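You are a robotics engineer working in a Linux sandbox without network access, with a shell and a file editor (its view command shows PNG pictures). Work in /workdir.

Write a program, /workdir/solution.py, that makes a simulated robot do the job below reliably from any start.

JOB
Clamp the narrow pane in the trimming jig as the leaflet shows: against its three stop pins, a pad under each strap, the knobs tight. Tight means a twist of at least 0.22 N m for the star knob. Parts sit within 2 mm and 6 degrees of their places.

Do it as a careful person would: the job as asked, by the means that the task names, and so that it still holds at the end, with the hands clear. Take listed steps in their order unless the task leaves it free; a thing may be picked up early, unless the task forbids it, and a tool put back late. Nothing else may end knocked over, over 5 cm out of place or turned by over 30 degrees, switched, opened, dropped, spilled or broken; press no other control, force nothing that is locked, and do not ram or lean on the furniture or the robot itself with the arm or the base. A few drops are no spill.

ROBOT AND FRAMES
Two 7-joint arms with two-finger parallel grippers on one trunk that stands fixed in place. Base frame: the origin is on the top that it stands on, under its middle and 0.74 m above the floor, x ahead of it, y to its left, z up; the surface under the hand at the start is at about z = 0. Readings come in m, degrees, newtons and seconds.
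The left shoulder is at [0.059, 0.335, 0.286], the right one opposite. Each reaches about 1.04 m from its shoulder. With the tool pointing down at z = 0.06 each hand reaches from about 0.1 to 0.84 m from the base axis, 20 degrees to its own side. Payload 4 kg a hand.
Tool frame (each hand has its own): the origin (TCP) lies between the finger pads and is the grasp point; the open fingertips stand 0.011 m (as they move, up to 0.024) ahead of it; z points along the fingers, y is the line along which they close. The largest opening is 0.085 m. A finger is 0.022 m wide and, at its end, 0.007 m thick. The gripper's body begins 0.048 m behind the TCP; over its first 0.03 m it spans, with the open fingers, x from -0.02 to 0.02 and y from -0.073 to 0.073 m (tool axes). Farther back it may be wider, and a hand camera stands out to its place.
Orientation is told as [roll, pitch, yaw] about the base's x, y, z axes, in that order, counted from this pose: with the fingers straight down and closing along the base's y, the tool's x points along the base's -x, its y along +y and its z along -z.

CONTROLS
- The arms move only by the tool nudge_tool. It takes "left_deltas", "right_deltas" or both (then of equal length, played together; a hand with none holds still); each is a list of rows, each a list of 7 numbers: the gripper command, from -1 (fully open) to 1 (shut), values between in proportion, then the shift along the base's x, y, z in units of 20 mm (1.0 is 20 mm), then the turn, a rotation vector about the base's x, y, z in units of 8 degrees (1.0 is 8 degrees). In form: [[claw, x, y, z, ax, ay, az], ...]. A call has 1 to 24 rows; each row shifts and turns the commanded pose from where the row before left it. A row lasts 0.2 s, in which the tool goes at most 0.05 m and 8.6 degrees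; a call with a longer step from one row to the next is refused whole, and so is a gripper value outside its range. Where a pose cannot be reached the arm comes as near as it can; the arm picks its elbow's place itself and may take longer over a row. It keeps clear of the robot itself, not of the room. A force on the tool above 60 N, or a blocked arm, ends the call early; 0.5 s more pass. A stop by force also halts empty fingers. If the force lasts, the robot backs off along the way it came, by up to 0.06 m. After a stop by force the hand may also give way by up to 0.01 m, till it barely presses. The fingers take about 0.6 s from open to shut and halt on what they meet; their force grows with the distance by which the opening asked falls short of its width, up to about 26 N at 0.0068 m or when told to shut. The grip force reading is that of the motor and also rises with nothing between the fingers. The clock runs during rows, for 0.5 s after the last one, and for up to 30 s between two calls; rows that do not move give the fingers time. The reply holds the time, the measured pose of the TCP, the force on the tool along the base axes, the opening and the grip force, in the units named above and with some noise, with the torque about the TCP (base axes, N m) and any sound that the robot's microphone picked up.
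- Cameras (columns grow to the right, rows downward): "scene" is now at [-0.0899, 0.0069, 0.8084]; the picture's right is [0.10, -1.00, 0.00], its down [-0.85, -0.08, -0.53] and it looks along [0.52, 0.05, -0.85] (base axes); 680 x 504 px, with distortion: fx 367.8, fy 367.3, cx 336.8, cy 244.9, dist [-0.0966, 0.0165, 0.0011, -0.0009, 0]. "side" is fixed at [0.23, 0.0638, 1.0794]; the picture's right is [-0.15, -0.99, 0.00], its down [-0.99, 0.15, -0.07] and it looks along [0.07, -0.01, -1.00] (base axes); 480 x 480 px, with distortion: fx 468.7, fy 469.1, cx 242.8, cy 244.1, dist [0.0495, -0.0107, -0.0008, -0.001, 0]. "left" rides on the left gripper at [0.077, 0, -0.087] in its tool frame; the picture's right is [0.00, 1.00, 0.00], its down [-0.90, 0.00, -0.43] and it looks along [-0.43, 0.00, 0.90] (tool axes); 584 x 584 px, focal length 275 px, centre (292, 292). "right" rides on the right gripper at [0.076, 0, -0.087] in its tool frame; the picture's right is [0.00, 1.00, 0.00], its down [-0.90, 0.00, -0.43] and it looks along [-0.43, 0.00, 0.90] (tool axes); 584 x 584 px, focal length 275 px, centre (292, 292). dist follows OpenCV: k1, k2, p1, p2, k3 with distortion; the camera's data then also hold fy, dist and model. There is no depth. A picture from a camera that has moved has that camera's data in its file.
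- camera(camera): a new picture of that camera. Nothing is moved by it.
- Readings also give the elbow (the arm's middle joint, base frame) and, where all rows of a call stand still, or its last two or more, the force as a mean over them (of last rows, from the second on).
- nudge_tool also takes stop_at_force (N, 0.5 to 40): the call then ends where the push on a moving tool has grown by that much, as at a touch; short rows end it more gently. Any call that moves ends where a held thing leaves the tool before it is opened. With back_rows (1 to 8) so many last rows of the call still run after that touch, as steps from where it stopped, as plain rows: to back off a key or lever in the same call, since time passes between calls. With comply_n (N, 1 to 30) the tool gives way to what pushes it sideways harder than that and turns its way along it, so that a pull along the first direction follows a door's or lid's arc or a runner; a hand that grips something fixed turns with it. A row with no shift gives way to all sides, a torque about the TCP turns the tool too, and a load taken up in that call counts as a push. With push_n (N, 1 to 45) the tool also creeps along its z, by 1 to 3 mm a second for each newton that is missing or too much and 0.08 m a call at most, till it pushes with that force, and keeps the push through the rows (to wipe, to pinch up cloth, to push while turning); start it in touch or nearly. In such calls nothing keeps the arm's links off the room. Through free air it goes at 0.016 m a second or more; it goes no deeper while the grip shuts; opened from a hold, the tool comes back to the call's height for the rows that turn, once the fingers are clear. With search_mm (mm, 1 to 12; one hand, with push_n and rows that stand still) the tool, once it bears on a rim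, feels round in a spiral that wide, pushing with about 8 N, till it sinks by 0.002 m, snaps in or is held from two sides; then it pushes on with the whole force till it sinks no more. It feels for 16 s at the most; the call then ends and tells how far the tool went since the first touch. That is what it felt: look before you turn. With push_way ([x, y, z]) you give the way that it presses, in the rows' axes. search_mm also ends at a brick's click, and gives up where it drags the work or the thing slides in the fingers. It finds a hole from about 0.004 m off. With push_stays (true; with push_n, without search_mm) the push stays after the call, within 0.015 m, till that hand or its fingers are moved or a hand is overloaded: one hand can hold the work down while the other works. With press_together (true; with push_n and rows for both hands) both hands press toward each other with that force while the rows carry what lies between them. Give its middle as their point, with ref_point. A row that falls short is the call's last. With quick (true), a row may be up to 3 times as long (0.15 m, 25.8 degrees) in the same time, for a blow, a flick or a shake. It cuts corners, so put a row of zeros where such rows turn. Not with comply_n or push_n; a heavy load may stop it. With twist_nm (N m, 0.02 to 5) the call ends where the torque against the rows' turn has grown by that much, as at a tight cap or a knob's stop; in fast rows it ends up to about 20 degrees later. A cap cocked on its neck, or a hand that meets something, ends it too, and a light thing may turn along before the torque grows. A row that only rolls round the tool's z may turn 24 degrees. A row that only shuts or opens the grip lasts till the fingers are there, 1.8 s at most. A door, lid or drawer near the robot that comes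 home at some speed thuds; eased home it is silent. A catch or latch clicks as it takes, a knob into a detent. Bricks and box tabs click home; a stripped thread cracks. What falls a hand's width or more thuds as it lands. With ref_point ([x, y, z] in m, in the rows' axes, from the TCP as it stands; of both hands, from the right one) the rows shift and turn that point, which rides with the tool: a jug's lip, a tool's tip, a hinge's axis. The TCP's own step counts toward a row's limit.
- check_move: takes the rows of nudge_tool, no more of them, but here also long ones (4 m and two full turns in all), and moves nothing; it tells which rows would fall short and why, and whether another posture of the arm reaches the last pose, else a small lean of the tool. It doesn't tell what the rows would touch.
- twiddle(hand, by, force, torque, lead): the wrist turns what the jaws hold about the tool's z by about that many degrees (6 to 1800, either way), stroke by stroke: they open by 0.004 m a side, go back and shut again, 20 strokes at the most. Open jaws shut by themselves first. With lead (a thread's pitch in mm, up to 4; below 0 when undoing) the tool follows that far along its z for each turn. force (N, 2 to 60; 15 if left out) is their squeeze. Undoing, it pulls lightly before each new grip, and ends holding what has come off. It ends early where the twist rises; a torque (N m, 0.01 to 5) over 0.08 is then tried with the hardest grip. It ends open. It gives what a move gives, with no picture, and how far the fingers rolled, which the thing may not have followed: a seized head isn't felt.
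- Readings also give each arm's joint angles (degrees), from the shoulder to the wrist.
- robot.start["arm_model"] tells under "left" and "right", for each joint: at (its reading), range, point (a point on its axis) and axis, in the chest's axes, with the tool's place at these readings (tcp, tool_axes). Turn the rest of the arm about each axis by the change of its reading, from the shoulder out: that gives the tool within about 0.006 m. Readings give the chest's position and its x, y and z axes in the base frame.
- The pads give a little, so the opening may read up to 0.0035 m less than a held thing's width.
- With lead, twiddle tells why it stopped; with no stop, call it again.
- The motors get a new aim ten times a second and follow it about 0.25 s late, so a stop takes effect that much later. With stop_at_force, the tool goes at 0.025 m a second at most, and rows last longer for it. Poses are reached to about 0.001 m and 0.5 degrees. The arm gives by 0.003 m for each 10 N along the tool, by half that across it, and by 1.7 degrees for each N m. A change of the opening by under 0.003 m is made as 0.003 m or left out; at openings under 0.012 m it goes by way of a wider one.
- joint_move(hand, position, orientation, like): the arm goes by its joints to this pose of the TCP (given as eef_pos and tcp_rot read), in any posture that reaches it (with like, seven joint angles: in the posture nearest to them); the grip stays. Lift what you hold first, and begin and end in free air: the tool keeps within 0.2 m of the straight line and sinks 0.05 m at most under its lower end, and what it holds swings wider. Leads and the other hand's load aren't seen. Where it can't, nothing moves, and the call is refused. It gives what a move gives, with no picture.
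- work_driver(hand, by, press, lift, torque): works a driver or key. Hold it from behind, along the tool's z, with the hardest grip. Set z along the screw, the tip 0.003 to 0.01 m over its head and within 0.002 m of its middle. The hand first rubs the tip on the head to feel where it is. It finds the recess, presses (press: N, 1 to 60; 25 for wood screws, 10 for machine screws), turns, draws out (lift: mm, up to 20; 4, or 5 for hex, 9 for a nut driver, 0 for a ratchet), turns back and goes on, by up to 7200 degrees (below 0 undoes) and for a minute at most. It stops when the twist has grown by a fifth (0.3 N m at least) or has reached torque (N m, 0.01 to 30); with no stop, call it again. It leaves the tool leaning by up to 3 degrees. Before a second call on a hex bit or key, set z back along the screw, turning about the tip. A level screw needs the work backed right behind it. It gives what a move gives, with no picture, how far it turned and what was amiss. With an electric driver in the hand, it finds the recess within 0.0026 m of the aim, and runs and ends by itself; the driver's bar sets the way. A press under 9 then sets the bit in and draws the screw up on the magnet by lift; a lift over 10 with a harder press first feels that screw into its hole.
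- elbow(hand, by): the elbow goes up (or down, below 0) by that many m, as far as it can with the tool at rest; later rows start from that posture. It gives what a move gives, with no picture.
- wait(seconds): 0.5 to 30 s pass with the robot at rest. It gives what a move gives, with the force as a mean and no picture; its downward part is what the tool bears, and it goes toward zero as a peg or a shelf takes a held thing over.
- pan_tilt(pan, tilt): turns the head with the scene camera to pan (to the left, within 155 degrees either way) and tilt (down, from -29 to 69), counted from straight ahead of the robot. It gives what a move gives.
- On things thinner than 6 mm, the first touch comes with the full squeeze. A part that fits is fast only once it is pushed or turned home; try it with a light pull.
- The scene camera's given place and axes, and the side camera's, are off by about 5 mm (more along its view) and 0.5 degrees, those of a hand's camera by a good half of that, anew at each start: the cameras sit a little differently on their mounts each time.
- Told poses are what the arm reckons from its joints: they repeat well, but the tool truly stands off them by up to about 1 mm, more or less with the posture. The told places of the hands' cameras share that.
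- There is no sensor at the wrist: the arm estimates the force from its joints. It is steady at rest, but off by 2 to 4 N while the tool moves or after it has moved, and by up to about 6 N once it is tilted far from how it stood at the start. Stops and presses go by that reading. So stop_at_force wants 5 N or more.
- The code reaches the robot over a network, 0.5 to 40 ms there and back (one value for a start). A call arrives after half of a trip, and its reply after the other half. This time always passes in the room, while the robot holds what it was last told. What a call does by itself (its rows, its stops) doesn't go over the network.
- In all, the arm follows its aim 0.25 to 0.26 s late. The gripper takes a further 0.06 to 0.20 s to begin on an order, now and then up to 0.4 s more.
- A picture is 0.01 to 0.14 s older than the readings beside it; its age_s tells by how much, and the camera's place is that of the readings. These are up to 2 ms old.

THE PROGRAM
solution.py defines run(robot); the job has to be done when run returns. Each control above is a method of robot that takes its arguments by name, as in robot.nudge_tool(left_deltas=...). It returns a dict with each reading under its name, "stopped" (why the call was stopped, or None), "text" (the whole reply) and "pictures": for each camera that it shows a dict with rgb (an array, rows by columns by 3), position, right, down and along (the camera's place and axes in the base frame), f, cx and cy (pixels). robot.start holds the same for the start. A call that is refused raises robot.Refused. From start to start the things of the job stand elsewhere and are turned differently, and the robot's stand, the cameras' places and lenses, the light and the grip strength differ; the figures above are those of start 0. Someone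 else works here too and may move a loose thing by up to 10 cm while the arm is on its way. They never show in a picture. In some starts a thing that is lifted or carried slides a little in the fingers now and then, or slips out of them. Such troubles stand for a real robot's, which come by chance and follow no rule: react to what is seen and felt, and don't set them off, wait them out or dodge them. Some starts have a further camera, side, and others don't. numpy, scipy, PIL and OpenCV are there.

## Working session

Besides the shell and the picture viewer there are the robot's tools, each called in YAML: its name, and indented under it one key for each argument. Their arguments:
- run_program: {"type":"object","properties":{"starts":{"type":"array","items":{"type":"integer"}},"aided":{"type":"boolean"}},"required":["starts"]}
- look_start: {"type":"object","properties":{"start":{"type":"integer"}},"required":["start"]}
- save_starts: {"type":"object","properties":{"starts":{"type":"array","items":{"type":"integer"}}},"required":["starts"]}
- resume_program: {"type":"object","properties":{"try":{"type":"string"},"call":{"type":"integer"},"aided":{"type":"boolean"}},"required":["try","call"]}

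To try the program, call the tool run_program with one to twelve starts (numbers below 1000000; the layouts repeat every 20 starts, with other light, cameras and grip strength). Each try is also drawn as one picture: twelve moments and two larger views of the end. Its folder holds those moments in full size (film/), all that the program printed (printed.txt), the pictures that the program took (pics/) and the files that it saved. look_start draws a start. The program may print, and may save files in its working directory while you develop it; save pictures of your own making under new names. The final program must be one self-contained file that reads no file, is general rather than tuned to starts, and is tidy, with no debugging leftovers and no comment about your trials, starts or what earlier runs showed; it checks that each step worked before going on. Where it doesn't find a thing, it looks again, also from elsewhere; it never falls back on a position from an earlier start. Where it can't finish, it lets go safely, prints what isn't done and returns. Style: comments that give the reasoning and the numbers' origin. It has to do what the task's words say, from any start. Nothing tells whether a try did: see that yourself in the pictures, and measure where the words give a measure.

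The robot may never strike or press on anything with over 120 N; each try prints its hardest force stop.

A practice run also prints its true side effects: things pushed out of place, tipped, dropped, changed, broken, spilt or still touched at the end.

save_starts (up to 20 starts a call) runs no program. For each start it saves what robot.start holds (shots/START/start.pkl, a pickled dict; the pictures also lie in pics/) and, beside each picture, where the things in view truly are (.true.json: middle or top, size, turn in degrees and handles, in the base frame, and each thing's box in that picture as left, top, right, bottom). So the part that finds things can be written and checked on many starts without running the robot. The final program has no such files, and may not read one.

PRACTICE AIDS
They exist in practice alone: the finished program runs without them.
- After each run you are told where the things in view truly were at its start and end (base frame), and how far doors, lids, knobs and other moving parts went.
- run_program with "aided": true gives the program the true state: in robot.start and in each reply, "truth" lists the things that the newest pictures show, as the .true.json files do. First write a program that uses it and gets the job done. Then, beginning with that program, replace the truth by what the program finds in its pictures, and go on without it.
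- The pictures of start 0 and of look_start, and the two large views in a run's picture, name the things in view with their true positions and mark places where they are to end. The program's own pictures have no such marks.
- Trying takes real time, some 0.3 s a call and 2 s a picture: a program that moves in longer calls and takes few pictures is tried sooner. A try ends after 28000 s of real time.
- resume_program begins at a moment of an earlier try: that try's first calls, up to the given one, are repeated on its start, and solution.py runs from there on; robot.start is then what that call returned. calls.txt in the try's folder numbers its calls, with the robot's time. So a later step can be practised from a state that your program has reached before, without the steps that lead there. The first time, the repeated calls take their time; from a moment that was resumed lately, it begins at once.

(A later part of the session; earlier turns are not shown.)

View /workdir/pics/m.png

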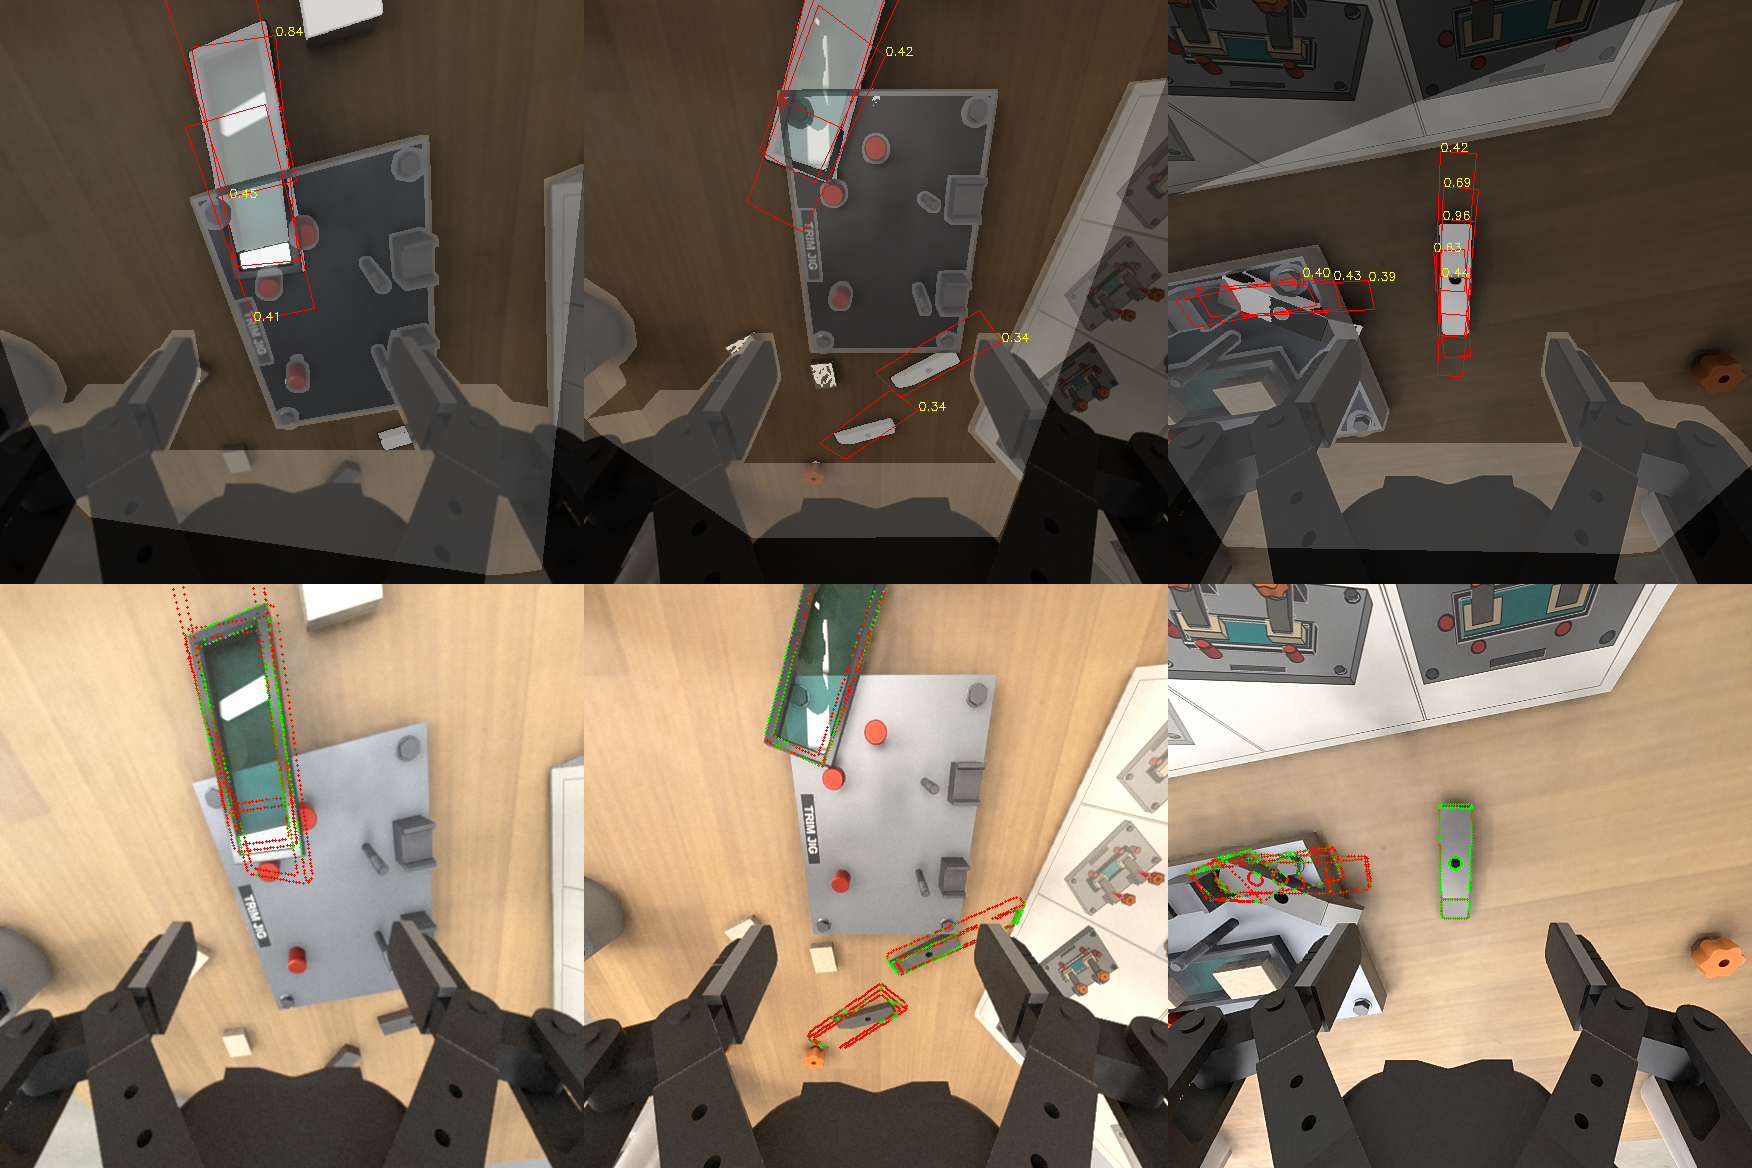

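```bash
cd /workdir; ls; wc -l dev/*.py; cat build.sh; cat dev/p1_geom.py dev/p2_models.py
```

```text
all.txt
build.sh
dev
dev_010
pics
runs
shots
show.py
solution.py
start0
    23 dev/base.py
     6 dev/ed.py
    25 dev/g1.py
     6 dev/g2.py
    50 dev/g3.py
    16 dev/g4.py
    44 dev/g5.py
    24 dev/g6.py
     5 dev/ld.py
    44 dev/models0.py
    21 dev/mont.py
   216 dev/p1_geom.py
   252 dev/p2_models.py
   428 dev/p3_view.py
    74 dev/p4_arm.py
   127 dev/p5_hand.py
   347 dev/p6_world.py
   165 dev/p7_plan.py
   415 dev/p8_job.py
    32 dev/p9_dev.py
    47 dev/replay.py
    30 dev/stress.py
    13 dev/t1.py
    23 dev/t_dbg.py
    31 dev/t_detect.py
    11 dev/t_drops.py
    43 dev/t_fall.py
    11 dev/t_false.py
    54 dev/t_plan.py
     7 dev/t_rep.py
    11 dev/t_show.py
    18 dev/t_tint.py
    13 dev/zoom.py
  2632 total
cd /workdir
if [ "$1" = final ]; then cat dev/p[1-8]_*.py | grep -v '# dev$' > solution.py
elif [ "$1" = stress ]; then cat dev/p[1-9]_*.py dev/stress.py > solution.py
else cat dev/p[1-9]_*.py > solution.py; fi
python3 -c "import ast;ast.parse(open('solution.py').read())"
import collections
import functools
import itertools
import re

import cv2
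import numpy as np
from scipy.spatial import ConvexHull
from scipy.spatial.transform import Rotation

# ----------------------------------------------------------------------------
# Poses.  Lengths are mm and angles degrees everywhere; a pose is a 4x4 matrix.
# ----------------------------------------------------------------------------
EX, EY, EZ = np.eye(3)


def unit(v):
    v = np.asarray(v, float)
    return v / np.maximum(np.linalg.norm(v, axis=-1, keepdims=True), 1e-12)


def wrap(angle, period=360.0):
    return (angle + period / 2) % period - period / 2


def pose(place=(0, 0, 0), turn=(0, 0, 0)):
    """The pose at a place, turned by a rotation vector."""
    T = np.eye(4)
    T[:3, :3] = cv2.Rodrigues(np.radians(np.array(turn, float)))[0]
    T[:3, 3] = place
    return T


def flat(x, y, z=0.0, yaw=0.0):
    return pose((x, y, z), (0, 0, yaw))


def raised(T, dz):
    return flat(0, 0, dz) @ T


def inv(T):
    out = np.eye(4)
    out[:3, :3] = T[:3, :3].T
    out[:3, 3] = -T[:3, :3].T @ T[:3, 3]
    return out


def apply(T, points):
    return np.asarray(points, float) @ T[:3, :3].T + T[:3, 3]


def turn_of(R):
    return np.degrees(Rotation.from_matrix(R[:3, :3]).as_rotvec())


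def axis_turns(angles, axis):
    """Rotation matrices about "z" or "y"."""
    c, s = np.cos(np.radians(angles)), np.sin(np.radians(angles))
    i, j = (0, 1) if axis == "z" else (2, 0)
    R = np.tile(np.eye(3), (len(angles), 1, 1))
    R[:, i, i], R[:, j, j], R[:, j, i], R[:, i, j] = c, c, s, -s
    return R


def heading(v):
    return np.degrees(np.arctan2(v[1], v[0]))


def angle_between(a, b):
    return np.degrees(np.arccos(np.clip(unit(a) @ unit(b), -1, 1)))


def lean_of(tool):
    """How far a tool is from pointing straight down."""
    return angle_between(tool[:3, 2], -EZ)


def norm(v):
    return float(np.linalg.norm(v))


# ----------------------------------------------------------------------------
# Shapes: convex solids (for hiding and for clearance) and the edges they show.
# ----------------------------------------------------------------------------
def corners(xs, ys, zs):
    return np.array(list(itertools.product(xs, ys, zs)), float)


def ring(radius, z, centre=(0, 0), count=24):
    a = np.arange(count) * 2 * np.pi / count
    return np.c_[centre[0] + radius * np.cos(a), centre[1] + radius * np.sin(a), np.full(count, float(z))]


class Solid:
    """A convex body: its corners, the planes that bound it, and a wire of points on its skin."""

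    def __init__(self, points, spacing=4.0):
        self.points = np.asarray(points, float)
        hull = ConvexHull(self.points)
        self.planes = hull.equations[np.unique(hull.equations.round(3) + 0.0, axis=0, return_index=True)[1]]
        pairs = {tuple(sorted(pair)) for face in hull.simplices for pair in itertools.combinations(face, 2)}
        wire = np.vstack([np.linspace(a, b, int(norm(b - a) / spacing) + 2) for a, b in self.points[list(pairs)]])
        self.wire = np.vstack([self.points, wire[np.unique((wire / spacing).round(), axis=0, return_index=True)[1]]])
        self.low, self.high = self.points.min(0), self.points.max(0)

    def moved(self, T):
        out = object.__new__(Solid)
        out.points, out.wire = apply(T, self.points), apply(T, self.wire)
        out.low, out.high = out.points.min(0), out.points.max(0)
        normals = self.planes[:, :3] @ T[:3, :3].T
        out.planes = np.c_[normals, self.planes[:, 3] - normals @ T[:3, 3]]
        return out

    def gap(self, points):
        """How far points are outside (a lower bound; below 0 inside)."""
        return (points @ self.planes[:, :3].T + self.planes[:, 3]).max(-1)

    def hides(self, points, eye, grow=0.0):
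        """Which sight lines from the points to the eye pass through the body."""
        start = points @ self.planes[:, :3].T + self.planes[:, 3] - grow
        slope = self.planes[:, :3] @ eye + self.planes[:, 3] - grow - start
        cross = -start / np.where(np.abs(slope) < 1e-9, 1e-9, slope)
        enter = np.where(slope < -1e-9, cross, 0).max(1, initial=0)
        leave = np.where(slope >= -1e-9, cross, 1).min(1, initial=1)
        return enter < leave


def clearance(solids, others, enough):
    """The least gap between two sets of solids, counted up to enough."""
    least = enough
    for a, b in itertools.product(solids, others):
        if max((a.low - b.high).max(), (b.low - a.high).max()) < least:
            least = min(least, a.gap(b.wire).min(), b.gap(a.wire).min())
    return least


def rod(a, b, radius):
    """An eight-sided prism round the capsule from a to b."""
    way = unit(np.subtract(b, a))
    side = unit(np.cross(way, EX if abs(way[0]) < 0.9 else EY))
    rim = ring(radius * 1.05, 0, count=8) @ np.array([side, np.cross(way, side), way])
    return Solid(np.vstack([a + rim - 0.4 * radius * way, b + rim + 0.4 * radius * way,
                            a - radius * way, b + radius * way]), 25.0)


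class Shape:
    """Solids and sample points on edges.  An edge has a way (its tangent) and the
    normals of its two faces; the outline of a cylinder is kept as axis and radius."""

    def __init__(self, spacing=2.0):
        self.spacing = spacing
        self.solids = []
        self.rows = np.zeros((0, 15))
        self.likeness = lambda view, T: 1.0  # a further test of a pose, where edges alone mislead

    def add(self, points, ways, face_a, face_b, weight, radius=0.0, outline=False):
        rows = np.zeros((len(points), 15))
        rows[:, 0:3], rows[:, 3:6], rows[:, 6:9], rows[:, 9:12] = points, unit(ways), face_a, face_b
        rows[:, 12:] = weight, radius, outline
        self.rows = np.vstack([self.rows, rows])

    def _along(self, a, b):
        a, b = np.asarray(a, float), np.asarray(b, float)
        count = max(1, int(norm(b - a) / self.spacing + 0.27))
        return a + np.outer((np.arange(count) + 1.0) / (count + 1), b - a), b - a

    def line(self, a, b, face_a=EZ, face_b=EZ, weight=1.0):
        self.add(*self._along(a, b), face_a, face_b, weight)

    def loop(self, points, side=None, weight=1.0, face=EZ):
        """A level, anticlockwise polygon; side +1 if its walls face out, -1 if in."""
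        for a, b in zip(points, np.roll(points, -1, 0)):
            self.line(a, b, face, face if side is None else side * unit(np.cross(b - a, EZ)), weight)

    def circle(self, radius, z, centre=(0, 0), face=EZ, wall=False, weight=1.0, count=24, outline=False):
        out = ring(1, 0, count=count)
        self.add(ring(radius, z, centre, count), np.cross(EZ, out), face, out if wall else face, weight, 0, outline)

    def flank(self, radius, z0, z1, centre=(0, 0), weight=1.0):
        for side in (-1, 1):
            self.add(*self._along((*centre, z0), (*centre, z1)), EZ, EZ, weight, side * radius)

    def body(self, points, weight=1.0, foot=0.3):
        """A polyhedron with all its edges.  Those at its foot count less, since the
        shadow that gathers there blurs them."""
        solid = Solid(points, 2 * self.spacing)
        self.solids.append(solid)
        on = np.abs(solid.points @ solid.planes[:, :3].T + solid.planes[:, 3]) < 0.02
        low = solid.points[:, 2] < solid.points[:, 2].min() + 0.02
        for i, j in itertools.combinations(range(len(on)), 2):
            faces = solid.planes[on[i] & on[j], :3]
            if len(faces) == 2 and weight:
                self.line(solid.points[i], solid.points[j], *faces, weight * (foot if low[i] and low[j] else 1))

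    def fill(self, *points):
        self.solids.append(Solid(np.vstack(points)))

    def placed(self, T):
        return [solid.moved(T) for solid in self.solids]

    def edges(self, eye):
        """Edge points and ways as seen from an eye (shape's frame), and which face it."""
        points, ways, radius = self.rows[:, :3], self.rows[:, 3:6], self.rows[:, 13:14]
        sight = eye - points
        across = sight - ways * (sight * ways).sum(1, keepdims=True)
        cos = np.minimum(np.abs(radius) / np.maximum(np.linalg.norm(across, axis=1, keepdims=True), 1e-6), 1)
        across = unit(across)
        points = points + np.abs(radius) * cos * across + radius * np.sqrt(1 - cos ** 2) * np.cross(ways, across)
        a, b = ((unit(sight) * self.rows[:, k:k + 3]).sum(1) > 0.02 for k in (6, 9))
        return points, ways, np.where(self.rows[:, 14] > 0, a ^ b, a | b) | (radius[:, 0] != 0)


def rectangle(x0, x1, y0, y1, z):
    return np.array([(x0, y0, z), (x1, y0, z), (x1, y1, z), (x0, y1, z)], float)


# ----------------------------------------------------------------------------
# The kit.  Sizes are those of the jig and its parts, measured on the real things;
# the places are those of the leaflet's view from above.  The jig's frame has its
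# origin on the plate under the middle of the clamped pane, x towards the studs.
# ----------------------------------------------------------------------------
PLATE = 20.0                                        # height of the plate over the bench
HOLES = [(0.0, 84.3), (-36.3, 50.0), (-36.3, -50.0)]  # pane's half size + pin's radius + 0.3
STUDS = [(44.0, 45.0), (44.0, -45.0)]
STUD_TOP = 47.0
SHANK = 14.0                                        # length of a pin's shank
GLASS = 7.5                                         # the glass's top over the pane's underside
HEEL = GLASS + 12.0                                 # pad's top, level with the heel blocks' seats
STRAP_TOP = HEEL + 12.0
THREAD = STUD_TOP - 6.0                             # a knob drops this far before its thread takes
PITCH = 1.25                                        # M8


def jig_shape():
    shape = Shape(4.0)
    shape.body(corners((-75, 95), (-125, 125), (-PLATE, 0)), foot=0.05)
    shape.loop(rectangle(-69.9, -58.1, -34.9, 34.9, 0))  # name plate
    shape.fill(corners((-69.9, -58.1), (-34.9, 34.9), (-1, 0)))
    for hole in HOLES:
        shape.circle(5.0, 0, hole, count=16)
        shape.circle(8.4, 0, hole)                       # bush
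    for bolt in itertools.product((-61, 81), (-111, 111)):
        shape.fill(ring(9.5, 0, bolt, 8), ring(9.5, 7, bolt, 8))
    shape.spacing = 2.5
    for stud in STUDS:
        y = stud[1]
        shape.fill(ring(3.8, 0, stud, 12), ring(3.8, STUD_TOP, stud, 12))
        shape.flank(3.7, 0, STUD_TOP, stud)
        shape.fill(corners((66, 88), (y - 17, y + 17), (0, HEEL)))
        for x, out in ((66.1, -EX), (88, EX)):
            shape.line((x, y - 12, HEEL), (x, y + 12, HEEL), out, EZ, 0.5)
            shape.line((x, y - 17, 0), (x, y + 17, 0), out, out, 0.5)
        for side in (-1, 1):                             # cheeks of the heel block
            wall = y + side * 16.9
            shape.fill(corners((66, 88), (wall, wall - side * 4), (0, 26)))
            shape.line((66, wall, 26), (88, wall, 26), side * EY, EZ)
            shape.line((66, wall, 0), (88, wall, 0), side * EY, side * EY, 0.5)
            for x, out in ((66.1, -EX), (88, EX)):
                shape.line((x, wall, 0), (x, wall, 26), out, side * EY)
    return shape


def pin_shape():
    """Origin at the shank's end.  The bare shank mirrors the bench, so it counts less."""
    shape = Shape(1.4)
    shape.fill(ring(9, SHANK, count=16), ring(9, 33, count=16), ring(8, 34, count=16))
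    shape.fill(ring(4.7, 0, count=8), ring(4.7, SHANK, count=8))
    shape.flank(8.8, SHANK, 33)
    shape.circle(8.8, 33.1, wall=True, count=36, outline=True)
    shape.circle(8.8, SHANK + 0.4, face=-EZ, wall=True, count=36)
    shape.flank(4.7, 1, SHANK, weight=0.5)
    shape.circle(4.5, 0.5, face=-EZ, wall=True, weight=0.2)
    shape.likeness = pin_likeness
    return shape


def pin_likeness(view, T):
    """The edges of a pin's head fit either way round.  Its top, though, is plain red, while
    its steel shank glints: its brightness varies by some 0.6 (as a logarithm) across it,
    that of bare ground by 0.1."""
    red = PIN.tint(*view.tints[:3])
    sight = unit(view.eye - apply(T, (0, 0, 24)))
    if T[:3, 2] @ sight > 0.45:
        points = apply(T, np.vstack([ring(radius, 34, count=8) for radius in (2, 5)]))
        share = ((view.sample(red, points, True) | ~view.sees(points)).mean() - 0.55) / 0.3
    else:
        across = np.outer(np.linspace(-4.5, 4.5, 13), unit(np.cross(T[:3, 2], sight)))
        points = apply(T, np.outer((2, 4, 6, 8), EZ))[:, None] + across
        glint = np.ptp(np.log(view.colours(view.project(points))[..., 2] + DARK), axis=1)
        share = (np.median(glint * ~view.sample(red, points, False).all(1)) - 0.1) / 0.2
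    return 0.6 + 0.4 * np.clip(share, 0, 1)


def pane_shape():
    shape = Shape(3.0)
    shape.body(corners((-27, 27), (-75, 75), (0, 10.2)))
    shape.loop(rectangle(-21, 21, -69, 69, 10.2), weight=0.7)
    return shape


def pad_shape():
    shape = Shape(1.5)
    shape.body(corners((-13.95, 13.95), (-19.95, 19.95), (0.1, 11.8)))
    return shape


def strap_shape():
    """Origin under the hole, x towards the heel; the nose tapers from above."""
    shape = Shape(2.0)
    profile = [(-52.9, 0), (39.9, 0), (39.9, 11.9), (-30.4, 11.9), (-52.9, 4.5)]
    shape.body([(x, y, z) for x, z in profile for y in (-10.95, 10.95)])
    shape.circle(4.6, 11.9, count=32)
    shape.circle(4.6, 0, face=-EZ, count=32)
    return shape


def knob_shape():
    """Origin under the hub, a lobe along x."""
    shape = Shape(2.0)
    a = np.arange(72) * np.pi / 36
    radius = 15.9 + 1.65 * np.cos(6 * a) + 0.15 * np.cos(12 * a)
    star = np.c_[radius * np.cos(a), radius * np.sin(a), 0 * a]
    ways = np.roll(star, -1, 0) - np.roll(star, 1, 0)
    for z, face in ((21.2, EZ), (9.2, -EZ)):
        shape.add(star + z * EZ, ways, face, unit(np.cross(ways, EZ)), 1.0, outline=True)
    shape.circle(4.1, 22.0, count=32)
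    shape.circle(4.1, 0.0, face=-EZ)
    shape.circle(8.0, 0.0, face=-EZ, wall=True, weight=0.5)
    for k in range(3):
        bar = [(x * k_, y * m, z) for x, y in ((17.3, 1.5), (12.2, 7)) for k_ in (-1, 1) for m in (-1, 1) for z in (9.2, 21.2)]
        shape.fill(apply(flat(0, 0, 0, 60 * k), bar))
    shape.fill(ring(8, 0, count=12), ring(8, 9, count=12))
    return shape


def block_shape():
    shape = Shape(4.0)
    shape.body(corners((-22, 22), (-75, 75), (0, 20)))
    for y in BLOCK_HOLES:
        shape.circle(5.0, 20, (0, y), count=12)
    return shape


def leaflet_shape():
    """An A3 sheet on an easel, leaning back by 30 degrees; origin at the middle of its foot."""
    shape = Shape(12.0)
    shape.solids.append(Solid([(x, y, z) for x, z in ((0, 0), (193, 0), (160, 265), (153, 265))
                               for y in (-212, 212)], 12.0))
    sheet = np.array([(0, -212, 1), (0, 212, 1), (153, 212, 265), (153, -212, 265)], float)
    for a, b in zip(sheet, np.roll(sheet, 1, 0)):
        shape.line(a, b, unit((-265, 0, 153)), unit((-265, 0, 153)))
    return shape


BLOCK_HOLES = (-50.0, 0.0, 50.0)
JIG, LEAFLET = jig_shape(), leaflet_shape()
PLATE_TOP = Solid(corners((-73, 93), (-123, 123), (-0.1, 0)))


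class Rest:
    """A way in which a part can lie.  T takes the part to a frame on the ground under
    its coloured bulk, whose half sizes are half; period is its symmetry about the vertical."""

    def __init__(self, name, turn, middle, half, period):
        self.name, self.half, self.period = name, np.array(half[:2], float), period
        self.height = half[2]
        self.T = flat(0, 0, self.height) @ pose(turn=turn) @ pose(-np.array(middle, float))


# A way to hold a part: a point of it and an axis along which the jaws close there, its width,
# how far the fingertips reach down past the point, and a cost for the less sure ways.
Grip = collections.namedtuple("Grip", "point axis width bite cost")


class Kind:
    """A kind of part.  tint(a, b, light) picks its pixels from their red-green ratio,
    green-blue ratio and brightness, each as a logarithm relative to the bench's wood,
    which takes out the light and the camera's cast; grey parts can't be told from the
    jig that way.  halfway are the attitudes (rotation vectors) in which a part is put
    down when one grip can't turn it upright: it stays so, or topples upright."""

    def __init__(self, name, shape, tint, rests, grips=(), halfway=(), grey=False):
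        self.name, self.shape, self.tint, self.rests = name, shape, tint, rests
        self.grips, self.halfway, self.grey = grips, halfway, grey


SPOKES = ring(1, 0, count=12)
PIN = Kind(
    "stop pin", pin_shape(), lambda a, b, light: a > 0.52,
    [Rest("upright", (0, 0, 0), (0, 0, 24), (9, 9, 24), 0),
     Rest("on its side", (0, 90, 0), (0, 0, 24), (10, 9, 9), 360),
     Rest("upside down", (180, 0, 0), (0, 0, 24), (9, 9, 10), 0)],
    # The higher grip keeps a leaning finger's corner off the plate.
    [Grip((0, 0, z), axis, 18, 7.5, cost) for z, cost in ((24, 0), (28, 1)) for axis in SPOKES[:6]],
    90 * SPOKES)
PANE = Kind(
    "pane", pane_shape(), lambda a, b, light: (a + b < -0.25) | (light < -0.7),
    [Rest("upright", (0, 0, 0), (0, 0, 7), (27, 75, 7), 180)],
    [Grip((0, y, 6), EX, 54, 4, abs(y) / 10) for y in (0, -22, 22, -45, 45)], grey=True)
PAD = Kind(
    "pad", pad_shape(), lambda a, b, light: (light > 0.15) & (a + b > -0.36) & (a + b < -0.1),
    [Rest("upright", (0, 0, 0), (0, 0, 11), (14, 20, 11), 180),
     Rest("on its side", (0, 90, 0), (-13, 0, 6), (6, 20, 27), 180),
     Rest("on end", (90, 0, 0), (0, 19, 6), (14, 6, 39), 180)],
    # Shallow, so that the fingertips stay over the pane's frame; off the middle, they miss the pins.
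    [Grip((0, y, 6), EX, 28, 1.5, abs(y) / 30) for y in (0, -9, 9)] + [Grip((0, 0, 6), EY, 40, 1.5, 2)])
STRAP = Kind(
    "strap", strap_shape(), lambda a, b, light: (a + b < -0.27) & (light < 0.45),
    [Rest("upright", (0, 0, 0), (-6.5, 0, 10), (46.5, 11, 10), 360),
     Rest("upside down", (180, 0, 0), (-6.5, 0, 2), (46.5, 11, 10), 360),
     Rest("on its side", (90, 0, 0), (-6.5, 9, 6), (46.5, 6, 20), 360),
     Rest("on its side", (-90, 0, 0), (-6.5, -9, 6), (46.5, 6, 20), 360)],
    [Grip((x, 0, 6), EY, 22, 4, abs(x + 3) / 10) for x in (-3, -22, 22)] + [Grip((-3, 0, 6), EZ, 12, -1, 0)],
    # It topples upright from a roll under 61 degrees, and from a pitch well under 90.
    [(50, 0, 0), (-50, 0, 0), (0, 60, 0), (0, -60, 0)], grey=True)
KNOB = Kind(
    "star knob", knob_shape(), lambda a, b, light: (a > 0.16) & (a < 0.56) & (b > 0.12),
    [Rest("upright", (0, 0, 0), (0, 0, 18), (14, 14, 18), 60),
     Rest("upside down", (180, 0, 0), (0, 0, 14), (14, 14, 8), 60),
     Rest("leaning", (0, 45, 0), (0, 0, 16), (14, 14, 17), 360),
     Rest("leaning", (45, 0, 0), (0, 0, 16), (14, 14, 17), 360),
     Rest("on its side", (0, 90, 0), (0, 0, 15), (6, 15, 17.2), 360),
     Rest("on its side", (90, 0, 0), (0, 0, 15), (15, 6, 17.2), 360)],
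    # Every other axis runs between the lobes, where each finger bears on two of them.
    [Grip((0, 0, 15.5), SPOKES[k], 34.4, 7, 1 - k % 2) for k in range(6)],
    90 * SPOKES)
BLOCK = Kind(
    "pin block", block_shape(), lambda a, b, light: (light > 0.17) & (a + b < -0.3),
    [Rest("upright", (0, 0, 0), (0, 0, 19), (22, 75, 19), 180)], grey=True)
KINDS = (BLOCK, PANE, PIN, KNOB, PAD, STRAP)


# ----------------------------------------------------------------------------
# The robot's own body, from its description and from pictures of it.
# ----------------------------------------------------------------------------
OPEN = 85.0


def tip_reach(opening):
    """How far the fingertips stand ahead of the TCP: they swing on 57 mm links."""
    return np.sqrt(57.15 ** 2 - (opening / 2 - 5.1) ** 2) - 32.6


@functools.lru_cache(None)
def finger_solids(opening):
    tip, y = tip_reach(opening), opening / 2
    links = [(11.0, [(y, tip), (y + 7, tip), (y, tip - 38), (y + 7, tip - 38)]),
             (7.5, [(y + 7, tip - 3), (y + 11.5, tip - 9), (y + 15, tip - 40), (y + 7, tip - 40)]),
             (19.5, [(y + 1, tip - 39), (y + 14, tip - 39), (y + 14, tip - 48), (6, -85), (22, -85)]),
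             (14.0, [(y + 13, tip - 39), (y + 31, tip - 43), (y + 32, tip - 54), (66, -90), (30, -90)])]
    return [Solid([(k * x, side * y, z) for y, z in outline for k in (-1, 1)])
            for x, outline in links for side in (-1, 1)]


PALM = Solid(np.vstack([corners((-20, 20), (-30, 30), (-48,)), ring(38, -75, count=12), ring(38, -85, count=12)]), 6.0)
WRIST = [Solid(np.vstack([ring(40, -85, count=12), ring(48, -160, count=12), ring(48, -310, count=12)]), 15.0),
         Solid(corners((35, 96), (-22, 22), (-114, -80)), 10.0),    # hand camera
         Solid(corners((-56, -30), (-24, 24), (-116, -75)), 10.0),  # box opposite it
         Solid(corners((35, 76), (-49, 49), (-168, -124)), 12.0)]   # the wrist's sensor head
TRUNK = [Solid(np.vstack([ring(62, 0, count=12), ring(62, 95, count=12)]), 15.0),
         Solid(corners((-110, 100), (-27, 27), (70, 122)), 15.0),
         rod(np.array([-10.0, 0, 110]), np.array([-150.0, 0, 520]), 30)]


def hand_solids(opening):
    return finger_solids(int(round(opening))) + [PALM] + WRIST
```

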